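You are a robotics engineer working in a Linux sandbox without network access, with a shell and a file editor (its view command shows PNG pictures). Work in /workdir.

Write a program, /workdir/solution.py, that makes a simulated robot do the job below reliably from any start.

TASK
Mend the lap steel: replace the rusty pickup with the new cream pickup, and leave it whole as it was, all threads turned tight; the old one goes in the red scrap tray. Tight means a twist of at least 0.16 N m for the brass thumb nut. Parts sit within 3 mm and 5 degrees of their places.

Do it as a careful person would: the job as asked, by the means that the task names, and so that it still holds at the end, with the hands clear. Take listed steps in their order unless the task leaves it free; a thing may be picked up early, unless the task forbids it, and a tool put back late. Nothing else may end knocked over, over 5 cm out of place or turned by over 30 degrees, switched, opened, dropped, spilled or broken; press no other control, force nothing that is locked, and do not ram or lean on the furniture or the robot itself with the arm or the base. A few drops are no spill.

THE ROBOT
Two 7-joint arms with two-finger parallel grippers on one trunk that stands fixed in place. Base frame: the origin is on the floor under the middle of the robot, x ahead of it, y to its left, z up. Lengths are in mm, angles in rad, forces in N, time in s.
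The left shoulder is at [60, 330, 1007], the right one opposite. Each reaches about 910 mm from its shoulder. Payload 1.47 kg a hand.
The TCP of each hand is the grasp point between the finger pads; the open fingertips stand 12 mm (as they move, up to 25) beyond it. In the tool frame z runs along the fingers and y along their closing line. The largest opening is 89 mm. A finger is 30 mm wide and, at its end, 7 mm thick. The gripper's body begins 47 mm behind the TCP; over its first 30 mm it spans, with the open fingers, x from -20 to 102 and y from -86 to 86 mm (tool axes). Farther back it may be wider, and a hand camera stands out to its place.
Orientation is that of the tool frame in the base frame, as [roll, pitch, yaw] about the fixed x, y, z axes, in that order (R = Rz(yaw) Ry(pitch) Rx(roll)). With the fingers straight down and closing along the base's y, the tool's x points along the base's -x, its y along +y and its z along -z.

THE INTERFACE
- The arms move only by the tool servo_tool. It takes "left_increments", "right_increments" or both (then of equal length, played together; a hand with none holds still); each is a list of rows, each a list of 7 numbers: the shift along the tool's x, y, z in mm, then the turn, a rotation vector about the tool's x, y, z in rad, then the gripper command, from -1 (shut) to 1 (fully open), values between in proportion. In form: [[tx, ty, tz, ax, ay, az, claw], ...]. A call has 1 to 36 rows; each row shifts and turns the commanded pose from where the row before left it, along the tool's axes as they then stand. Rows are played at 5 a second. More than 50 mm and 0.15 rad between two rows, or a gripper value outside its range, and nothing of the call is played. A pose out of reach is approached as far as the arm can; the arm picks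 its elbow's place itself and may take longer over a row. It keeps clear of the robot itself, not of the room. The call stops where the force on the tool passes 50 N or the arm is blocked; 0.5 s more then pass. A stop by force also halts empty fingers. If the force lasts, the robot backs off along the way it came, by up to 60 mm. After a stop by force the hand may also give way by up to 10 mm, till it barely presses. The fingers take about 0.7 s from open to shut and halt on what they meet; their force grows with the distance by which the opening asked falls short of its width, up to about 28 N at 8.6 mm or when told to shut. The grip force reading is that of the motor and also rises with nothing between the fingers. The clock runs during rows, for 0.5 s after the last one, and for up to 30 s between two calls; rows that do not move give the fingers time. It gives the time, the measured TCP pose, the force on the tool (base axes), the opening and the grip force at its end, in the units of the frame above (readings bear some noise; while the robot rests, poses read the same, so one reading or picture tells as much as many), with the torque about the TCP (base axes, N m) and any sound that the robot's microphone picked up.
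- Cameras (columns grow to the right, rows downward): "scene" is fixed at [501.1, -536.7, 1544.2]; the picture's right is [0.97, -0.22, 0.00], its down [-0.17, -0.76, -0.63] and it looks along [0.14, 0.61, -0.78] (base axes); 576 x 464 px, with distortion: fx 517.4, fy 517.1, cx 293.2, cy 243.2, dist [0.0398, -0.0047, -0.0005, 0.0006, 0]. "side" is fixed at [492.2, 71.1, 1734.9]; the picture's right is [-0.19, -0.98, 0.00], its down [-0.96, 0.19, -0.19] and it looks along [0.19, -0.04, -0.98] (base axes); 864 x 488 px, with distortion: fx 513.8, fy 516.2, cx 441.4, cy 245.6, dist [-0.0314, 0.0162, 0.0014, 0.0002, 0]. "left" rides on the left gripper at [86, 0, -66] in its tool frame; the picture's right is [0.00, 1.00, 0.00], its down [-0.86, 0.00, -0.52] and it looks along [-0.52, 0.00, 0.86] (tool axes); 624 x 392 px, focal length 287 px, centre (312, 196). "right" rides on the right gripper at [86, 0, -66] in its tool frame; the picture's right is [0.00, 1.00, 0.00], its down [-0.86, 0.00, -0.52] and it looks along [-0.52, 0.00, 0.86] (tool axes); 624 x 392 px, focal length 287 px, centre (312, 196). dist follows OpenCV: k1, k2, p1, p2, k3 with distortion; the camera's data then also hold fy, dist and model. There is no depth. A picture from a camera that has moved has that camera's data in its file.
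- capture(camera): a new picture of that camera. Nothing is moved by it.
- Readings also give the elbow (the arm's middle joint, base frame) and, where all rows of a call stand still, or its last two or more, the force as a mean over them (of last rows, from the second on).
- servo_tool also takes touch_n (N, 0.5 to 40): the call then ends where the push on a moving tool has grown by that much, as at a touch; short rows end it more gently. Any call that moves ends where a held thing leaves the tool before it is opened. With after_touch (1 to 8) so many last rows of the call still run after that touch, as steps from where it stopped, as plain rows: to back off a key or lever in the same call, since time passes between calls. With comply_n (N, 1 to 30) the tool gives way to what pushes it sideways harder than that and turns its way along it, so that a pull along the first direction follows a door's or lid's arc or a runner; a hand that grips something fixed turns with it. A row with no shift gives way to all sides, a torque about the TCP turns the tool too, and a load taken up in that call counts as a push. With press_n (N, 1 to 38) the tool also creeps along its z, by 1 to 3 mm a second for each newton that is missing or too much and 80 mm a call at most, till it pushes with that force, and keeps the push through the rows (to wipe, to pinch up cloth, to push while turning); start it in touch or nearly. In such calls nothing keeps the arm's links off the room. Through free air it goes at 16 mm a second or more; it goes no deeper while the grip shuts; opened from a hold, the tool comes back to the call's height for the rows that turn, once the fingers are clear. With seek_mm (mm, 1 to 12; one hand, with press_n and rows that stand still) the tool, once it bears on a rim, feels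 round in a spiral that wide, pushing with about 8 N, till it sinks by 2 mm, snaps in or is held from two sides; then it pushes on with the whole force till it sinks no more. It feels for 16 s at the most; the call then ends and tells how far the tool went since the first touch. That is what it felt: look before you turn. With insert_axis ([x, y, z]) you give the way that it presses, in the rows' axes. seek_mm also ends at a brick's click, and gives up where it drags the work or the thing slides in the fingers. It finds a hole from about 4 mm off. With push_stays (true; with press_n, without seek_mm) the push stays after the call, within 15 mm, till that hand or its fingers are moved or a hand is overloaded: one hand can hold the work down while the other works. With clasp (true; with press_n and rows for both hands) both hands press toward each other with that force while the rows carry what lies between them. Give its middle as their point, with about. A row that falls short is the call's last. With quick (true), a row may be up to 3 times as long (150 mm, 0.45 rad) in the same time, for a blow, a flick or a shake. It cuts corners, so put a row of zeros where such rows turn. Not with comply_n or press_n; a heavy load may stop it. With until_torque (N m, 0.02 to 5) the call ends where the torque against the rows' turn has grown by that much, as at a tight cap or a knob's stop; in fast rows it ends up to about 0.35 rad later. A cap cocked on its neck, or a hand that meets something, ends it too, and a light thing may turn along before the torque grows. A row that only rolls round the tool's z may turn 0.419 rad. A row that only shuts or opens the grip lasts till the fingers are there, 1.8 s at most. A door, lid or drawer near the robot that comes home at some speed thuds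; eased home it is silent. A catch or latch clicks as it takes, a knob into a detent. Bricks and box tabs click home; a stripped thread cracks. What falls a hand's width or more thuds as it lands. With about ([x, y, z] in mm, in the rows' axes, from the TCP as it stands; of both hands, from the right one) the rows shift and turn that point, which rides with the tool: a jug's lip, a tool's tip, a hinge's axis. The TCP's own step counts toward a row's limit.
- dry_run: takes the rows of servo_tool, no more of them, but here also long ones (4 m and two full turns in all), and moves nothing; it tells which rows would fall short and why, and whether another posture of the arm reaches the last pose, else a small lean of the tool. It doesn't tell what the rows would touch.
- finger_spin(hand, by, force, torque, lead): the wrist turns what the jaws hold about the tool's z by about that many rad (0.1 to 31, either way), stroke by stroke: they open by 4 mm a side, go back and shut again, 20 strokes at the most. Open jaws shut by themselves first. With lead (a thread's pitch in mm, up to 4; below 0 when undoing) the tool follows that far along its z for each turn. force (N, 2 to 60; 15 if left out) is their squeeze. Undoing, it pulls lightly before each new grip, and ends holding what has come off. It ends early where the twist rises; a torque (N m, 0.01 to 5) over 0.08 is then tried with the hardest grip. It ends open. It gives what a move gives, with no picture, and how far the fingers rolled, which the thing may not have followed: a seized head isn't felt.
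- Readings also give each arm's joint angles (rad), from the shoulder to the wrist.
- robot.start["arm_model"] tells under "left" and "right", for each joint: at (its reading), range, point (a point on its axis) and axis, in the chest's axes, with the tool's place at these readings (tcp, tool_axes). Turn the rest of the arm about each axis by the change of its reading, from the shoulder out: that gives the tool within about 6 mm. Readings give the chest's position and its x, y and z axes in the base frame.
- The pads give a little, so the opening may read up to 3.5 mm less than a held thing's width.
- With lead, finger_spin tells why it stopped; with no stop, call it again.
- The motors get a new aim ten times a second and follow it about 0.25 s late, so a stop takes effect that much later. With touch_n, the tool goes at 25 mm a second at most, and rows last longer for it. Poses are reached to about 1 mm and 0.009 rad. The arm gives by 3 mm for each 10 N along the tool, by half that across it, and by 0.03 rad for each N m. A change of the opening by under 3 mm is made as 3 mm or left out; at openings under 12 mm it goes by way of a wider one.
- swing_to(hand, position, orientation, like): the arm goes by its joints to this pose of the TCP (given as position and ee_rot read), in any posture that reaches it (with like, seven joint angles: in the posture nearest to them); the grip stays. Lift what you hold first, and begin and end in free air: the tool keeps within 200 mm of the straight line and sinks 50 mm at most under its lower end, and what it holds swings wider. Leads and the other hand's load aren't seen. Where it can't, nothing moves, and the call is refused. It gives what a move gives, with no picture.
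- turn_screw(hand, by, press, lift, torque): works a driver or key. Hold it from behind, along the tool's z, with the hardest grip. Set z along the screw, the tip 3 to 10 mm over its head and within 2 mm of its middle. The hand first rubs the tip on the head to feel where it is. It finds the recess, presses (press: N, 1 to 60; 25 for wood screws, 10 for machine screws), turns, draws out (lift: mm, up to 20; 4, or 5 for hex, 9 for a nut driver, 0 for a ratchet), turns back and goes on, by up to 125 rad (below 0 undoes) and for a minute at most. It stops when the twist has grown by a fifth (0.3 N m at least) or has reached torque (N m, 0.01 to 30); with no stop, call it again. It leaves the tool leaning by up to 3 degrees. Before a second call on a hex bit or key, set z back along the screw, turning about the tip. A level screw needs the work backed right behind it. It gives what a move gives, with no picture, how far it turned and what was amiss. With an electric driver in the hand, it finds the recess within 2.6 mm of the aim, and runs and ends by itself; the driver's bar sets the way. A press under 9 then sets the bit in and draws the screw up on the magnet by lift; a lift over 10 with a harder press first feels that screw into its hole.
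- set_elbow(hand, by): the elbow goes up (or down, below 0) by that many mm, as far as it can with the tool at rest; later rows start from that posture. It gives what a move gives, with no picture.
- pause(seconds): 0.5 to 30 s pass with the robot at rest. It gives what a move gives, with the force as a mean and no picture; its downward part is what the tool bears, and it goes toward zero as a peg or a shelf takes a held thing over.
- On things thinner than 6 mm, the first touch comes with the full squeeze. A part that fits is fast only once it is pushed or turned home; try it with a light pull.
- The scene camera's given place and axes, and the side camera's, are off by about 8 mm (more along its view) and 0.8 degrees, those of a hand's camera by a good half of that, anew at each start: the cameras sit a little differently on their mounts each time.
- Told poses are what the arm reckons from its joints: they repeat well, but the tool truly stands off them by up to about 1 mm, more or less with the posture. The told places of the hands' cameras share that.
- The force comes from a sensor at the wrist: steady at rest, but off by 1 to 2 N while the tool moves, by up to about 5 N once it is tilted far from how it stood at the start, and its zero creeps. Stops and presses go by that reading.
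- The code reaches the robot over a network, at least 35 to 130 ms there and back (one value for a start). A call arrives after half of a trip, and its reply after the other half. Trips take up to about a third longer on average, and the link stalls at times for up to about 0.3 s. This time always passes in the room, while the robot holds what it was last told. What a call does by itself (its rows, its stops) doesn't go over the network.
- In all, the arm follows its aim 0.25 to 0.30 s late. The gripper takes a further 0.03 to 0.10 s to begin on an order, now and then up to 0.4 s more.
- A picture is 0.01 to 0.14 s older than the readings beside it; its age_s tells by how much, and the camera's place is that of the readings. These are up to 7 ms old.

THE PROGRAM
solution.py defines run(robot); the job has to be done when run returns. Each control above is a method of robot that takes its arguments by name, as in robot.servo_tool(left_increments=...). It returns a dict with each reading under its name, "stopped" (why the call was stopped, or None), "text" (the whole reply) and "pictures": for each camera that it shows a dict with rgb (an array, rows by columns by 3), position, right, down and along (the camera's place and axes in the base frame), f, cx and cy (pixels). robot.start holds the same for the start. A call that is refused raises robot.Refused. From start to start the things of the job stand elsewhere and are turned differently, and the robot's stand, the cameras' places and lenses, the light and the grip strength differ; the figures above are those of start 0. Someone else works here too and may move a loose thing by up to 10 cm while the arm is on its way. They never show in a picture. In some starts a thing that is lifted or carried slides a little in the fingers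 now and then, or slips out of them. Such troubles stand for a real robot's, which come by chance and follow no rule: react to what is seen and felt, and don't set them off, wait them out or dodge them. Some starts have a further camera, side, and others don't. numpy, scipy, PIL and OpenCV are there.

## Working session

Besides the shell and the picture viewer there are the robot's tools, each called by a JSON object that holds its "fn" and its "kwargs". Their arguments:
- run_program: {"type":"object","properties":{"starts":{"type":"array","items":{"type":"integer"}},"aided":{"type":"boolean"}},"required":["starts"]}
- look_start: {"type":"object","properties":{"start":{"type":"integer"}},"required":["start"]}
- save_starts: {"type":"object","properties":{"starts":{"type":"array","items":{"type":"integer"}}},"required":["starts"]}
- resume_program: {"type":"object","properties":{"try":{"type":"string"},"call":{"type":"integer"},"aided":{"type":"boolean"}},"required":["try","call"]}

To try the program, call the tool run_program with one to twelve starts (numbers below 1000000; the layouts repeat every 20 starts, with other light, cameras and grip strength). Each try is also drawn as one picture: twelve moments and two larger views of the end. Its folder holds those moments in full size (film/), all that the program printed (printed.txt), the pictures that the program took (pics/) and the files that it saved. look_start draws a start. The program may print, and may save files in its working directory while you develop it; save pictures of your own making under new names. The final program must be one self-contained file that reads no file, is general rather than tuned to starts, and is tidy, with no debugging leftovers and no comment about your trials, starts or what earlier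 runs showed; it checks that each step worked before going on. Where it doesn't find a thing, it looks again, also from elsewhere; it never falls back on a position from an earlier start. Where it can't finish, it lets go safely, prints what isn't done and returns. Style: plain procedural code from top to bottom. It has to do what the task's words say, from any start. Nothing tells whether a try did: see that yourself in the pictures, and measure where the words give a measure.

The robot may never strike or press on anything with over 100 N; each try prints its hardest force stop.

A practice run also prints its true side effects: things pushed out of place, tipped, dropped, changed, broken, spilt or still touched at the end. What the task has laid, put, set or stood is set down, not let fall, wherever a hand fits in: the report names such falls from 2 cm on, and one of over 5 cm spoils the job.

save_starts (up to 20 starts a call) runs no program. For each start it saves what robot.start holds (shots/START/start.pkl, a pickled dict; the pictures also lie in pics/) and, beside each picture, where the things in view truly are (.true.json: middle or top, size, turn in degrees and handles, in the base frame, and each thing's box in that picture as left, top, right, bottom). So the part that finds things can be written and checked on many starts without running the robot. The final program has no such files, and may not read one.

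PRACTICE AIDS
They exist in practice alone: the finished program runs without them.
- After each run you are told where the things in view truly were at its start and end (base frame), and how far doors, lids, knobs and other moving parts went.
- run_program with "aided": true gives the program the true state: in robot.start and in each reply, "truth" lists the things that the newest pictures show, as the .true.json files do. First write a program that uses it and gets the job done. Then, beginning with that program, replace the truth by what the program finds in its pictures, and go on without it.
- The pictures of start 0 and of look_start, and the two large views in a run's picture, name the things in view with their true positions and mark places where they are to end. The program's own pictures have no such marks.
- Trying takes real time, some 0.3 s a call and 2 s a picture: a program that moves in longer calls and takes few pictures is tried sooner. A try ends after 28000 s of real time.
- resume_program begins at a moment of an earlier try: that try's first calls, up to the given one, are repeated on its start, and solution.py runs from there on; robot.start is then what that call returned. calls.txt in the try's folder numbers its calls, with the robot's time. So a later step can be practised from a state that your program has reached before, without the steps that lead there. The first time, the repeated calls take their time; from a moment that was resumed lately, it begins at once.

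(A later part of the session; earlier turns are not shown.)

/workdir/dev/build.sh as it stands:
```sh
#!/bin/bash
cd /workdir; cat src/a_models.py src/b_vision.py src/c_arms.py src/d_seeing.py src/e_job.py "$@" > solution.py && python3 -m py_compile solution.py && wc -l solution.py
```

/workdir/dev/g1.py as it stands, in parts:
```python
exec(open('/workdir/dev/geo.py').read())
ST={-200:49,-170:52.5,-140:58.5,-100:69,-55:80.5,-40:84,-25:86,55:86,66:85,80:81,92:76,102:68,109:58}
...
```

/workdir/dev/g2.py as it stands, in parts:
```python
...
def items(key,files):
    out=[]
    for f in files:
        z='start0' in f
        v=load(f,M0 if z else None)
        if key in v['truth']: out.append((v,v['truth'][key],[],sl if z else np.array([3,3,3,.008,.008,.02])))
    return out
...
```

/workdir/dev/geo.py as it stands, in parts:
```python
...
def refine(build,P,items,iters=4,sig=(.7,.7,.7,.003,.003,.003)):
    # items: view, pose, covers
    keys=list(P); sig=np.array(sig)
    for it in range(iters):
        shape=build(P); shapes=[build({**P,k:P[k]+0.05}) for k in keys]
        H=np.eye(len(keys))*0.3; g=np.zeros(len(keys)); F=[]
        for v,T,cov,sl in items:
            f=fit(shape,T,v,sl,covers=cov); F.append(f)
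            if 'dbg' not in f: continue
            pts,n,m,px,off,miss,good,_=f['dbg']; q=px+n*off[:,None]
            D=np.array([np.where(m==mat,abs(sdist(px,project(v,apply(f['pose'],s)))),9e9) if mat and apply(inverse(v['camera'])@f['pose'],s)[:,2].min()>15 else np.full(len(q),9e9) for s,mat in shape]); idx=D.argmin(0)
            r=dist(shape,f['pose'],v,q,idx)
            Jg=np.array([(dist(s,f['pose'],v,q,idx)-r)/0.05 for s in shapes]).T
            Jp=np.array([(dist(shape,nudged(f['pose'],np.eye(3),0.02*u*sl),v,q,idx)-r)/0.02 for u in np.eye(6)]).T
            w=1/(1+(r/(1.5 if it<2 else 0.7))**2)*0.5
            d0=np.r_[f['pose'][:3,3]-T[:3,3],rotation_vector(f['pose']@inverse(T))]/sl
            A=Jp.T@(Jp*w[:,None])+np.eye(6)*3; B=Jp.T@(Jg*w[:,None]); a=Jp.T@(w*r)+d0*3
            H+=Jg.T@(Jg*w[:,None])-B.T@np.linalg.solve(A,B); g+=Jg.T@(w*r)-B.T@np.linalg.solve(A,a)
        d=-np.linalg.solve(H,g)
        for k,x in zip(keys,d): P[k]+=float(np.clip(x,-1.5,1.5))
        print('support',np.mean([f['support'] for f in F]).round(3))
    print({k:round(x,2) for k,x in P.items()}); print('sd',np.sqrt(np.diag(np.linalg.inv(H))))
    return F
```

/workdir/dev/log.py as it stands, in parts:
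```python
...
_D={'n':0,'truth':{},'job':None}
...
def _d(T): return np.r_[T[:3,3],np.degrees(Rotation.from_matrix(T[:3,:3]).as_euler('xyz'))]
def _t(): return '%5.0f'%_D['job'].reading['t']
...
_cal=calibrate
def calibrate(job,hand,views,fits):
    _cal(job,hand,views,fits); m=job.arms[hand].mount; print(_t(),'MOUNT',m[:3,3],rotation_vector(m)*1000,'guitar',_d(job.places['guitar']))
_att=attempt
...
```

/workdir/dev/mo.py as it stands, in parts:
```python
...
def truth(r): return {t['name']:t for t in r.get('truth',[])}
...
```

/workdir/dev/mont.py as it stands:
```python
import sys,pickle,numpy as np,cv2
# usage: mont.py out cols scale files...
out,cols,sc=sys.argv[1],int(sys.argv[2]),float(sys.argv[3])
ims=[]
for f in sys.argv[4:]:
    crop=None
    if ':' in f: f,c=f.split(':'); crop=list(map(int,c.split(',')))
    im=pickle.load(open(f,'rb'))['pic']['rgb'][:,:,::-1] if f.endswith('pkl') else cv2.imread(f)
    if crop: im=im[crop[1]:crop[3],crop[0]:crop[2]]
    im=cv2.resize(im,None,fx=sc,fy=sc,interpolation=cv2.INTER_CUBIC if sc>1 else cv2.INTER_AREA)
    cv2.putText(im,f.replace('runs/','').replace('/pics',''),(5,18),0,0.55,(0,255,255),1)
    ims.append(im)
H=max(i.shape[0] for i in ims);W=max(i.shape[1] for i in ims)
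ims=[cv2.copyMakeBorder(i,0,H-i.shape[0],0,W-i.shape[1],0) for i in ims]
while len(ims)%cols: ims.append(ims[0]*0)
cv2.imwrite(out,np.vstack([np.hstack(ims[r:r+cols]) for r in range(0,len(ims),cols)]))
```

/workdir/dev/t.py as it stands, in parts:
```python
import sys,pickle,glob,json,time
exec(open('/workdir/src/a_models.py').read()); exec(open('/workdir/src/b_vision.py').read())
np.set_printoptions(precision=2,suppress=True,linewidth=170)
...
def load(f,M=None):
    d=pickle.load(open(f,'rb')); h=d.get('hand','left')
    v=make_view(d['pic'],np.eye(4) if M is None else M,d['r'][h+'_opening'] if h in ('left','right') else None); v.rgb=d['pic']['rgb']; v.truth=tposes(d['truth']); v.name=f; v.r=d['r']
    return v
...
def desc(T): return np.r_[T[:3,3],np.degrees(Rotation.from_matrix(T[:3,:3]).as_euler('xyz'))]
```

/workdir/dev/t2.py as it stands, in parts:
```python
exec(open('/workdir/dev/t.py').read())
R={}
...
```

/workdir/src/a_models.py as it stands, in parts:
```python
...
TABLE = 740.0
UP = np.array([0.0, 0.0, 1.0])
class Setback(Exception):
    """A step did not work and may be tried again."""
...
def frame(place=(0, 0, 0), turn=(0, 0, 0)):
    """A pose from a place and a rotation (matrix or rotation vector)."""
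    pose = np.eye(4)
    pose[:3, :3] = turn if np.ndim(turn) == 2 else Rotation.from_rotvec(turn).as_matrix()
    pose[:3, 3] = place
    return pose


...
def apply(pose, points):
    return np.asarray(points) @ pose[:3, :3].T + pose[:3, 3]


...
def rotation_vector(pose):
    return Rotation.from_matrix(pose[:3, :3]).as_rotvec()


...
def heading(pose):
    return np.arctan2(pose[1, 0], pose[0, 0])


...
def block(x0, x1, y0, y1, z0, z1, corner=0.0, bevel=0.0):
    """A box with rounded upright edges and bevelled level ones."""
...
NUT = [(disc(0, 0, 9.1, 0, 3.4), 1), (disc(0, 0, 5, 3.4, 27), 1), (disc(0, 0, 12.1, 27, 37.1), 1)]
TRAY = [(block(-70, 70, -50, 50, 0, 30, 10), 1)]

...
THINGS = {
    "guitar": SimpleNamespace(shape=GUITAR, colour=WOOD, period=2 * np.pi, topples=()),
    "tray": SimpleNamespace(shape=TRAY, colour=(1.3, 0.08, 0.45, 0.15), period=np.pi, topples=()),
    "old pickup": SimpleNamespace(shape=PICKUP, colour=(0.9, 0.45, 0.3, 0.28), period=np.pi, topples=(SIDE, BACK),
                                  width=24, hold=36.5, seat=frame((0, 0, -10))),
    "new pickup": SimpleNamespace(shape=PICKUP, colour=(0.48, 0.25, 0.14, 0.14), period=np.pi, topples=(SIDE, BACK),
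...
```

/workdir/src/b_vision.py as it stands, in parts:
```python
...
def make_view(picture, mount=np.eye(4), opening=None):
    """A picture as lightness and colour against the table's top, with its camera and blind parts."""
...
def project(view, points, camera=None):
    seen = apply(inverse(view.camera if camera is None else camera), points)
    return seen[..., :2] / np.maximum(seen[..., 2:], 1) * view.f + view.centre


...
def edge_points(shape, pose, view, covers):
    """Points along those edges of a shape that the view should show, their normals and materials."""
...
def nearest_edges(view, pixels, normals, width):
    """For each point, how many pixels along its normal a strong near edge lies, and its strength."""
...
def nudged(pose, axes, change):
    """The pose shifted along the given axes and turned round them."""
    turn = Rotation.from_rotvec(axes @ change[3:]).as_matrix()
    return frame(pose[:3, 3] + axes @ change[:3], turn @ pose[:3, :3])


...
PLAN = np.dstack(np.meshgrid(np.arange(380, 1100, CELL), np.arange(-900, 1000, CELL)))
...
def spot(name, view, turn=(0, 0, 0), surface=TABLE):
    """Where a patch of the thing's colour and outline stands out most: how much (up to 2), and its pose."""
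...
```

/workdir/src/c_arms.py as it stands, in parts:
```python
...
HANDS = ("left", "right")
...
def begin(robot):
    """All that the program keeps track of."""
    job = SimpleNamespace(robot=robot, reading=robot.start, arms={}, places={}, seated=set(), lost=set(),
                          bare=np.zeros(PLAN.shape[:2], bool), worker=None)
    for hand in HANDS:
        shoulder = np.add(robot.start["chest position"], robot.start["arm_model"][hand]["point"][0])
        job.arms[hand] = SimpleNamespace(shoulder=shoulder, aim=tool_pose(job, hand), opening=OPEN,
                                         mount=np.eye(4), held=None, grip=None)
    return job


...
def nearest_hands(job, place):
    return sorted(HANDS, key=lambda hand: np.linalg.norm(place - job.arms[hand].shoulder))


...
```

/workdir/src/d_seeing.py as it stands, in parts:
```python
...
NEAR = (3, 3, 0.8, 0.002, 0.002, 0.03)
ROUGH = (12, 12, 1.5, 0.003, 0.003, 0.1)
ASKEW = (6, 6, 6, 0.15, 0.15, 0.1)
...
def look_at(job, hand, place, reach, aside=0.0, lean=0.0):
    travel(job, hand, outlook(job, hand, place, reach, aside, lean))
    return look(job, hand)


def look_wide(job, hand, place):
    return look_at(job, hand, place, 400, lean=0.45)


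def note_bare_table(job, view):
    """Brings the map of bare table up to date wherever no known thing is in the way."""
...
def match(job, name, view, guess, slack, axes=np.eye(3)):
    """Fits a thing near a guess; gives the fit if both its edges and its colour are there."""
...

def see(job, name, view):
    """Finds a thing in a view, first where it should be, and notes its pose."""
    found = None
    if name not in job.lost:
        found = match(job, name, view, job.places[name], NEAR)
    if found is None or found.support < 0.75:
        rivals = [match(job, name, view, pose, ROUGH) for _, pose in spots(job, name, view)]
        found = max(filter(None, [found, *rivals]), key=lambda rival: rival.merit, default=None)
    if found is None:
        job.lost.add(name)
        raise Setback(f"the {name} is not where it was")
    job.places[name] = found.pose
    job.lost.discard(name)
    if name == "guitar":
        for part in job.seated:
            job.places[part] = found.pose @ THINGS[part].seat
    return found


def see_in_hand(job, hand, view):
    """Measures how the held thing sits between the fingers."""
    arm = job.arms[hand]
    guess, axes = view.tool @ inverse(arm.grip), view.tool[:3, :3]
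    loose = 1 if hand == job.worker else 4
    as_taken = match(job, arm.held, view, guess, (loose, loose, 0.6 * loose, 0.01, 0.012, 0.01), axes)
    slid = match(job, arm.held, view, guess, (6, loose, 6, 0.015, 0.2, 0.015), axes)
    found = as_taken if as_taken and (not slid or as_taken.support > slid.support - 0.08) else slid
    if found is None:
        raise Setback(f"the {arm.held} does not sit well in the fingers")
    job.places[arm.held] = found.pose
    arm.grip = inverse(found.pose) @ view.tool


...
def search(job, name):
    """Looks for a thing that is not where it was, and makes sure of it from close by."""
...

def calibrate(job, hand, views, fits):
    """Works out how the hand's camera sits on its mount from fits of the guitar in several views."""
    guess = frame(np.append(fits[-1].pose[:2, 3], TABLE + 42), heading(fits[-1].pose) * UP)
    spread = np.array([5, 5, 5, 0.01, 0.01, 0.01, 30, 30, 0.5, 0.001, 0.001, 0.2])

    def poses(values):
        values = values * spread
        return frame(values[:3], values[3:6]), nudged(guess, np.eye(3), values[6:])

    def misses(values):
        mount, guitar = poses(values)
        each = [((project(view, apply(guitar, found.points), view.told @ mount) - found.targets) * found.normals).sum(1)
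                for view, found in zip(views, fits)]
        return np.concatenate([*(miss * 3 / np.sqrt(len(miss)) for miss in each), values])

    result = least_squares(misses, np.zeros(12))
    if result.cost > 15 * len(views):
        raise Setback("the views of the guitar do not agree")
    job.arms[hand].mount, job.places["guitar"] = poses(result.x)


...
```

{"fn": "run_program", "kwargs": {"starts": [18,4], "aided": true}}

```text
start 18: the program ran to its end; ended at 65 s after 35 calls; force stops 0; side effects: none; picture: runs/014_start18/film.png
truly, at the start (base frame, mm): new cream pickup middle [586.0, -62.0, 751.0], turned 150.0 degrees; chrome hand rest middle [735.0, 100.0, 794.0], turned -90.0 degrees; brass thumb nut middle [671.0, 100.0, 803.0], turned -90.0 degrees; rusty pickup middle [735.0, 100.0, 783.0], turned -90.0 degrees; scrap top [595.0, -300.0, 744.0], turned -90.0 degrees; red scrap tray middle [595.0, -300.0, 755.0], turned -90.0 degrees
truly, at the end (base frame, mm): new cream pickup middle [586.0, -62.0, 751.0], turned 150.0 degrees; chrome hand rest middle [735.0, 100.0, 794.0], turned -90.0 degrees; brass thumb nut middle [671.0, 100.0, 803.0], turned -90.0 degrees; rusty pickup middle [735.0, 100.0, 783.0], turned -90.0 degrees; scrap top [595.0, -300.0, 744.0], turned -90.0 degrees; red scrap tray middle [595.0, -300.0, 755.0], turned -90.0 degrees
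    0 STEP probe
   18 LOOK 1 left look_at
       fit guitar [737.2  98.5 782.2  -0.   -0.    0.1] moved 3.0 sup 0.97 merit 587 marks 0.99 col 0.50 
   22 LOOK 2 left look_at
       fit guitar [736.9 101.2 781.7  -0.6   0.1   0.1] moved 2.7 sup 0.99 merit 546 marks 1.00 col 0.69 
   25 LOOK 3 left look_at
       fit guitar [737.8  98.2 782.9   0.    0.3   0.1] moved 1.0 sup 0.99 merit 676 marks 0.99 col 0.75 
   29 LOOK 4 left look_at
       fit guitar [734.9  97.7 780.8   0.2  -0.2   0.1] moved 2.7 sup 0.99 merit 432 marks 0.99 col 0.70 
   29 MOUNT [-0.1  3.4  0.5] [ 4.7 -1.1  0.3] guitar [735.4  99.5 782.2  -0.   -0.    0.1]
   36 LOOK 5 right look_at
   41 LOOK 6 right look_at
   46 LOOK 7 right look_at
   52 LOOK 8 right look_at
   55 LOOK 9 right look_at
   61 LOOK 10 right look_at
{'stopped': None, 'text': 'right hand would fall short: row 2 (row 2: the arm is stretched; short by 212.0 mm and 0.0 rad; no clear posture reaches the last pose from here)', 'right hand would fall short': 'row 2 (row 2: the arm is stretched; short by 212.0 mm and 0.0 rad; no clear posture reaches the last pose from here)', 'truth': [{'name': 'new cream pickup', 'centre': [586.0, -62.0, 751.0], 'size': [24.0, 72.0, 22.0], 'yaw': 150.0, 'tilt': 0, 'foot_top_z': [740.0, 762.0]}, {'name': 'chrome hand rest', 'centre': [735.0, 100.0, 794.0], 'size': [36.0, 150.0, 25.0], 'yaw': -90.0, 'tilt': 0, 'foot_top_z': [782.0, 807.0]}, {'name': 'brass thumb nut', 'centre': [671.0, 100.0, 803.0], 'size': [24.0, 24.0, 38.0], 'yaw': -90.0, 'tilt': 0, 'foot_top_z': [784.0, 821.0]}, {'name': 'rusty pickup', 'centre': [735.0, 100.0, 783.0], 'size': [24.0, 72.0, 22.0], 'yaw': -90.0, 'tilt': 0, 'foot_top_z': [772.0, 794.0]}, {'name': 'scrap', 'top': [595.0, -300.0, 744.0], 'size': [134.0, 94.0], 'yaw': -90.0},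 {'name': 'red scrap tray', 'centre': [595.0, -300.0, 755.0], 'size': [140.0, 100.0, 30.0], 'yaw': -90.0, 'tilt': 0, 'foot_top_z': [740.0, 770.0]}, {'name': 'lap steel guitar', 'centre': [735.0, -182.0, 768.0], 'size': [793.0, 172.0, 56.0], 'yaw': -90.0, 'tilt': 0, 'foot_top_z': [740.0, 796.0]}]}
The lap steel is mended.
   61 STEP clear the hands
   61 STEP clear the hands

start 4: the program ran to its end; ended at 64 s after 35 calls; force stops 0; side effects: none; picture: runs/014_start4/film.png
truly, at the start (base frame, mm): new cream pickup middle [585.0, 177.0, 751.0], turned -111.0 degrees; chrome hand rest middle [735.0, 300.0, 794.0], turned -90.0 degrees; brass thumb nut middle [671.0, 300.0, 803.0], turned -90.0 degrees; rusty pickup middle [735.0, 300.0, 783.0], turned -90.0 degrees; scrap top [595.0, -100.0, 744.0], turned -90.0 degrees; red scrap tray middle [595.0, -100.0, 755.0], turned -90.0 degrees; lap steel guitar middle [735.0, 18.0, 768.0], turned -90.0 degrees
truly, at the end (base frame, mm): new cream pickup middle [585.0, 177.0, 751.0], turned -111.0 degrees; chrome hand rest middle [735.0, 300.0, 794.0], turned -90.0 degrees; brass thumb nut middle [671.0, 300.0, 803.0], turned -90.0 degrees; rusty pickup middle [735.0, 300.0, 783.0], turned -90.0 degrees; scrap top [595.0, -100.0, 744.0], turned -90.0 degrees
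    0 STEP probe
   18 LOOK 1 left look_at
       fit guitar [735.1 295.6 780.2  -0.1   0.   -0.1] moved 8.3 sup 0.95 merit 544 marks 0.92 col 0.48 
   22 LOOK 2 left look_at
       fit guitar [734.6 294.8 774.5  -0.1  -0.3   0. ] moved 5.7 sup 0.98 merit 596 marks 1.00 col 0.73 
   26 LOOK 3 left look_at
       fit guitar [733.4 298.2 772.7  -0.4  -0.2  -0.2] moved 8.1 sup 0.98 merit 650 marks 0.98 col 0.75 
   29 LOOK 4 left look_at
       fit guitar [732.4 304.  773.   -0.5   0.4   0. ] moved 11.3 sup 0.99 merit 441 marks 0.99 col 0.78 
   29 MOUNT [ 0.5 -0.3 -9.3] [-2.5 -7.3 -2.9] guitar [734.6 299.5 781.8  -0.    0.   -0.1]
   36 LOOK 5 right look_at
   40 LOOK 6 right look_at
   45 LOOK 7 right look_at
   50 LOOK 8 right look_at
   54 LOOK 9 right look_at
   59 LOOK 10 right look_at
{'stopped': None, 'text': 'right hand would fall short: row 2 (row 2: the arm is stretched; short by 251.0 mm and 0.0 rad; no clear posture reaches the last pose from here)', 'right hand would fall short': 'row 2 (row 2: the arm is stretched; short by 251.0 mm and 0.0 rad; no clear posture reaches the last pose from here)', 'truth': [{'name': 'new cream pickup', 'centre': [585.0, 177.0, 751.0], 'size': [24.0, 72.0, 22.0], 'yaw': -111.0, 'tilt': 0, 'foot_top_z': [740.0, 762.0]}, {'name': 'chrome hand rest', 'centre': [735.0, 300.0, 794.0], 'size': [36.0, 150.0, 25.0], 'yaw': -90.0, 'tilt': 0, 'foot_top_z': [782.0, 807.0]}, {'name': 'brass thumb nut', 'centre': [671.0, 300.0, 803.0], 'size': [24.0, 24.0, 38.0], 'yaw': -90.0, 'tilt': 0, 'foot_top_z': [784.0, 821.0]}, {'name': 'rusty pickup', 'centre': [735.0, 300.0, 783.0], 'size': [24.0, 72.0, 22.0], 'yaw': -90.0, 'tilt': 0, 'foot_top_z': [772.0, 794.0]}, {'name': 'scrap', 'top': [595.0, -100.0, 744.0], 'size': [134.0, 94.0], 'yaw': -90.0},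 {'name': 'red scrap tray', 'centre': [595.0, -100.0, 755.0], 'size': [140.0, 100.0, 30.0], 'yaw': -90.0, 'tilt': 0, 'foot_top_z': [740.0, 770.0]}, {'name': 'lap steel guitar', 'centre': [735.0, 18.0, 768.0], 'size': [793.0, 172.0, 56.0], 'yaw': -90.0, 'tilt': 0, 'foot_top_z': [740.0, 796.0]}]}
The lap steel is mended.
   59 STEP clear the hands
   59 STEP clear the hands
```

```bash
cd /workdir; ls runs | tail -3; python3 dev/mont.py v/m1.png 3 1.0 runs/0*_start18/p00{1,2,3,4,5,6,7,8,9}.pkl
```

```text
013_start44
014_start18
014_start4
```

View /workdir/v/m1.png

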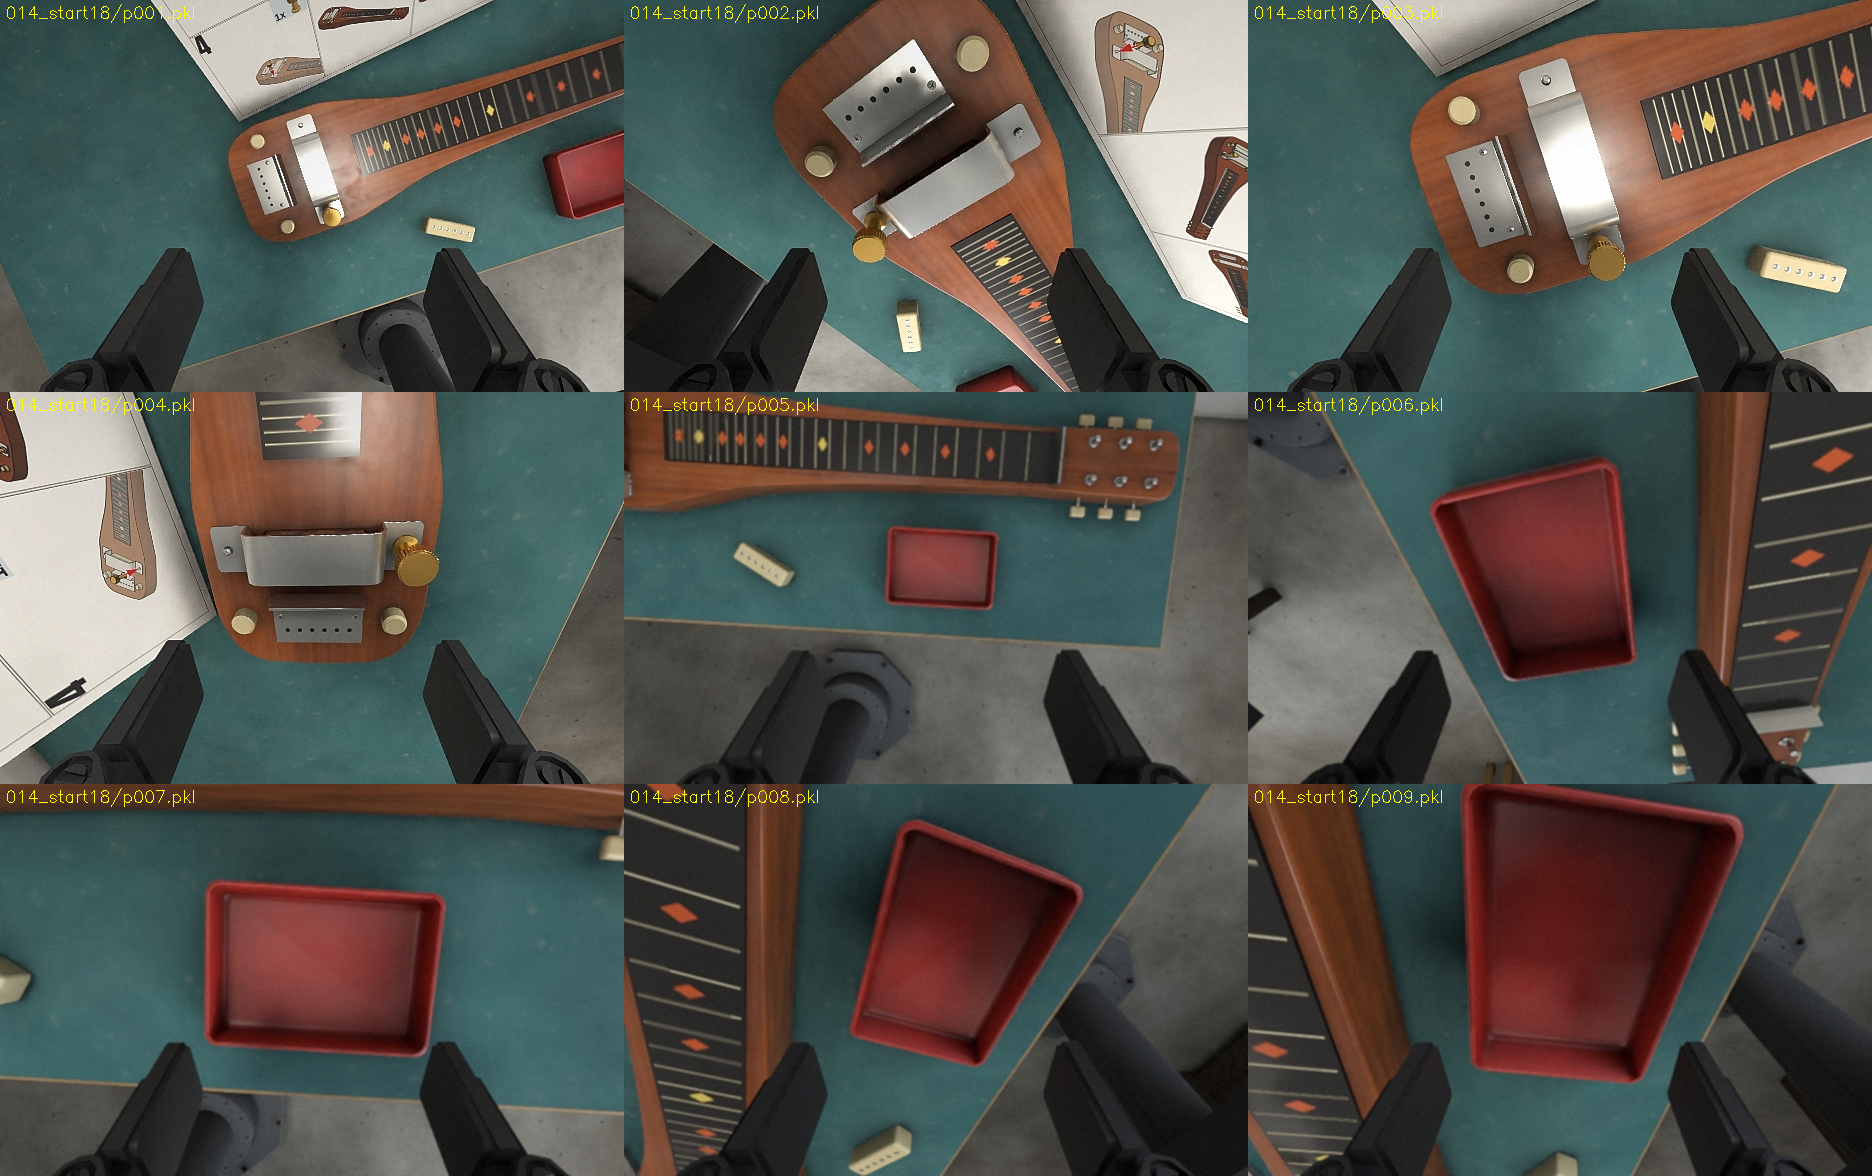

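```bash
cd /workdir && python3 - <<'EOF'
s=open('dev/geo.py').read()
s=s.replace("'dbg' not in f: continue","not hasattr(f,'points'): continue")
s=s.replace("pts,n,m,px,off,miss,good,_=f['dbg']; q=px+n*off[:,None]","pts,n,m=edge_points(shape,f.pose,v,cov); px=project(v,apply(f.pose,pts)); off,_=nearest_edges(v,px,n,2); q=px+n*off[:,None]")
s=s.replace("f['pose']","f.pose").replace("v['camera']","v.camera").replace("f['support']","f.support")
open('dev/geo.py','w').write(s)
EOF
cat > dev/g3.py <<'EOF'
exec(open('/workdir/dev/geo.py').read())
I=[]
for f in [f'runs/014_start{s}/p{i:03}.pkl' for s in (18,4) for i in range(5,11)]:
    v=load(f); I.append((v,v.truth['tray'],[],np.array([4,4,4,.006,.006,.02])))
for i in (30,31):
    v=load(f'runs/006_start0/m{i}.pkl',M0); I.append((v,v.truth['tray'],[],np.array([.7,.7,.5,.003,.003,.01])))
print(desc(I[0][1]))
b=lambda P:[(np.vstack([block(-70,70,-P['y'],P['y'],15,P['h'],P['c'],P['b']),block(-70+P['t'],70-P['t'],-P['y']+P['t'],P['y']-P['t'],0,10,P['c'],P['b'])]),1)]
F=refine(b,dict(y=50,h=30,c=8,b=1.5,t=0.),I)
for f in F: print(desc(f.pose),round(f.support,2))
EOF
python3 dev/g3.py
```

```text
[ 595. -300.  740.    0.    0.  -90.]
support 0.941
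support 0.919
support 0.918
support 0.923
{'y': 50.2, 'h': 31.67, 'c': 8.92, 'b': 2.83, 't': 0.45}
sd [0.04 0.38 0.18 0.38 0.09]
[ 596.44 -299.07  736.52   -0.02   -0.01  -89.49] 0.92
[ 594.48 -302.57  736.65    0.13   -0.02  -89.55] 0.83
[ 593.51 -300.61  740.54    0.01   -0.24  -89.6 ] 1.0
[ 595.09 -301.35  740.6     0.34   -0.23  -89.61] 0.97
[ 594.64 -300.43  740.1     0.26   -0.36  -89.59] 0.97
[ 592.61 -299.86  738.18   -0.27    0.03  -89.26] 0.87
[596.58 -96.32 739.74  -0.01  -0.03 -90.08] 0.83
[593.44 -97.89 744.5    0.01   0.09 -90.31] 0.77
[595.04 -98.58 745.57  -0.03  -0.2  -90.14] 1.0
[ 598.16 -101.04  744.74    0.14   -0.02  -90.01] 0.97
[ 597.39 -101.39  744.41    0.26   -0.04  -90.06] 0.98
[596.89 -96.44 743.02   0.34   0.34 -89.96] 0.94
[ 594.82 -201.1   740.37   -0.03    0.08  -89.89] 0.89
[ 594.28 -200.44  740.12    0.05    0.    -90.4 ] 0.97
```

```bash
cd /workdir && python3 - <<'EOF'
s=open('src/a_models.py').read()
s=s.replace("TRAY = [(block(-70, 70, -50, 50, 0, 30, 10), 1)]","TRAY = [(block(-70, 70, -50.1, 50.1, 0, 31, 8.5, 2.4), 1)]")
open('src/a_models.py','w').write(s)
s=open('src/d_seeing.py').read()
s=s.replace("ROUGH = (12, 12, 1.5, 0.003, 0.003, 0.1)","ROUGH = (12, 12, 3, 0.003, 0.003, 0.1)")
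i=s.index('def calibrate')
s=s[:i]+'''def solve_mount(views, fits, height):
    """How the camera sits on its mount, and the pose of a level thing, from fits of it in several views."""
    guess = frame((*fits[0].pose[:2, 3], height), heading(fits[0].pose) * UP)
    spread = np.array([5, 5, 5, 0.008, 0.008, 0.008, 30, 30, 0.3, 0.0005, 0.0005, 0.2] + [0.4] * 3 * len(views))

    def unpack(values):
        values = values * spread
        return frame(values[:3], values[3:6]), nudged(guess, np.eye(3), values[6:12]), values[12:].reshape(-1, 3)

    def misses(values):
        mount, pose, arm_errors = unpack(values)
        terms = [values]
        for view, found, error in zip(views, fits, arm_errors):
            pixels = project(view, apply(pose, found.points) + error, view.told @ mount)
            terms.append(((pixels - found.targets) * found.normals).sum(1) * 10 / np.sqrt(len(pixels)))
        return np.concatenate(terms)

    result = least_squares(misses, np.zeros(len(spread)))
    if result.cost > 35 * len(views):
        raise Setback("the views do not agree")
    return unpack(result.x)[:2]


def calibrate(job, hand, name, height):
    """Looks at a thing from three sides to learn both its pose and how the hand's camera sits."""
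    search(job, name)
    wide = look_wide(job, hand, job.places[name][:3, 3])
    see(job, name, wide)
    views, fits = [], []
    for reach, aside, lean in ((190, 1.35, 0), (215, 0, 0.35), (190, -1.35, 0)):
        views.append(look_at(job, hand, job.places[name][:3, 3], reach, aside, lean))
        fits.append(match(job, name, views[-1], job.places[name], (6, 6, 5, 0.01, 0.01, 0.02)))
        if fits[-1] is None:
            raise Setback(f"the {name} is not where it was")
    job.arms[hand].mount, pose = solve_mount(views, fits, height)
    note_place(job, name, pose)
    wide.camera = wide.told @ job.arms[hand].mount
    note_bare_table(job, wide)


def survey(job):
    """Finds the guitar, the tray and the new pickup, and calibrates both hands' cameras."""
    start = job.robot.start
    views = {camera: make_view(picture, opening=start.get(camera + "_opening"))
             for camera, picture in start["pictures"].items()}
    for name in {"guitar", "tray", "new pickup"} - set(job.places):
        score, pose = max((spot(name, view) for view in views.values()), key=lambda item: item[0])
        if score > 0.5:
            note_place(job, name, pose)
    for hand in HANDS:
        note_bare_table(job, views[hand])
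    search(job, "guitar")
    job.worker, helper = nearest_hands(job, job.places["guitar"][:3, 3])
    calibrate(job, helper, "tray", TABLE)
    calibrate(job, job.worker, "guitar", TABLE + 42)
'''
s=s.replace('''    job.places[name] = found.pose
    job.lost.discard(name)
    if name == "guitar":
        for part in job.seated:
            job.places[part] = found.pose @ THINGS[part].seat
    return found
''','''    note_place(job, name, found.pose)
''')
s=s.replace('''def see(job, name, view):''','''def note_place(job, name, pose):
    job.places[name] = pose
    job.lost.discard(name)
    if name == "guitar":
        for part in job.seated:
            job.places[part] = pose @ THINGS[part].seat


def see(job, name, view):''')
s=s.replace('''    loose = 1 if hand == job.worker else 4
    as_taken = match(job, arm.held, view, guess, (loose, loose, 0.6 * loose, 0.01, 0.012, 0.01), axes)
    slid = match(job, arm.held, view, guess, (6, loose, 6, 0.015, 0.2, 0.015), axes)
''','''    as_taken = match(job, arm.held, view, guess, (1, 1, 0.6, 0.01, 0.012, 0.01), axes)
    slid = match(job, arm.held, view, guess, (6, 1, 6, 0.015, 0.2, 0.015), axes)
''')
open('src/d_seeing.py','w').write(s)
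s=open('src/c_arms.py').read()
s=s.replace('''places={}, seated=set(), lost=set(),
                          bare=np.zeros(PLAN.shape[:2], bool), worker=None)''','''worker=None, places={}, lost=set(),
                          seated={"old pickup", "hand rest", "nut"}, bare=np.zeros(PLAN.shape[:2], bool))''')
open('src/c_arms.py','w').write(s)
s=open('dev/log.py').read()
s=s.replace('''def calibrate(job,hand,views,fits):
    _cal(job,hand,views,fits); m=job.arms[hand].mount; print(_t(),'MOUNT',m[:3,3],rotation_vector(m)*1000,'guitar',_d(job.places['guitar']))''','''def calibrate(job,hand,name,h):
    _cal(job,hand,name,h); m=job.arms[hand].mount; print(_t(),'MOUNT',m[:3,3],rotation_vector(m)*1000,name,_d(job.places[name]),'cost %.0f'%_D['cost'])
_ls=least_squares
def least_squares(*a,**k):
    r=_ls(*a,**k); _D['cost']=r.cost; return r''')
open('dev/log.py','w').write(s)
s=open('dev/t.py').read()
s=s.replace("exec(open('/workdir/src/a_models.py').read()); exec(open('/workdir/src/b_vision.py').read())","for _f in sorted(glob.glob('/workdir/src/*.py')): exec(open(_f).read())")
s+='''def job_of(f):
    d=pickle.load(open(f,'rb'))
    job=SimpleNamespace(places=d['places'],lost=d['lost'],seated=d['seated'],worker=d['worker'],reading=d['r'],arms={h:SimpleNamespace(**a) for h,a in d['arms'].items()},bare=np.unpackbits(d['bare'])[:PLAN[...,0].size].reshape(PLAN.shape[:2])>0)
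    h=d['hand']; return job,load(f,job.arms[h].mount if h in HANDS else None),h
'''
open('dev/t.py','w').write(s)
EOF
cat > dev/t3.py <<'EOF'
exec(open('/workdir/dev/t.py').read())
_ls=least_squares
def least_squares(*a,**k):
    r=_ls(*a,**k); print('cost %.0f'%r.cost,end=' '); return r
for run,ids,name,h in [(r,(2,3,4),'guitar',782) for r in ('013_start0','013_start4','014_start4','013_start12','013_start44','014_start18')]+[(r,i,'tray',740) for r in ('014_start18','014_start4') for i in((6,7,8),(6,7,9,10))]:
    V=[];F=[]
    for i in ids:
        job,v,_=job_of(f'runs/{run}/p{i:03}.pkl'); V.append(v); F.append(match(job,name,v,job.places[name] if name=='guitar' else v.truth['tray'],(6,6,5,.01,.01,.02)))
    m,p=solve_mount(V,F,h); print(run,m[:3,3],rotation_vector(m)*1000,desc(p))
EOF
python3 dev/t3.py
```

```text
cost 17 013_start0 [ 3.79 -1.04 -0.47] [-4.16 -2.76  1.97] [734.58 199.7  782.05  -0.02   0.     0.05]
cost 16 013_start4 [ 0.6  -0.54 -9.51] [-3.83 -7.23 -4.36] [734.78 299.57 781.98  -0.02   0.     0.04]
cost 18 014_start4 [ 0.55 -0.67 -9.47] [-3.98 -7.64 -5.4 ] [734.67 299.58 781.94  -0.01   0.     0.07]
cost 16 013_start12 [-5.68 -2.28 -0.34] [ 1.75 -1.04 -2.45] [734.25 199.54 782.01  -0.02   0.01   0.16]
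cost 29 013_start44 [ 2.02  3.12 -0.16] [ 4.41  3.32 -5.46] [733.64 298.4  782.01  -0.04   0.01  -0.03]
cost 15 014_start18 [-0.14  3.68  0.71] [ 6.58 -1.74  2.46] [735.49  99.59 782.07  -0.01  -0.01  -0.08]
cost 44 014_start18 [ 1.42 -4.63 -0.43] [-20.12  -4.95   4.39] [ 594.72 -301.45  739.98   -0.      0.02  -89.75]
cost 75 014_start18 [ 1.25 -2.27 -1.01] [-9.49 -4.97 11.63] [ 594.18 -301.08  740.03   -0.02    0.02  -90.15]
cost 12 014_start4 [ 1.67 -0.42  5.53] [ 1.11 -0.53  0.81] [ 595.39 -100.21  740.04    0.      0.    -90.21]
cost 33 014_start4 [ 1.93 -1.02  5.12] [-4.15 -2.27  6.91] [595.17 -99.91 740.01   0.01   0.   -90.49]
```

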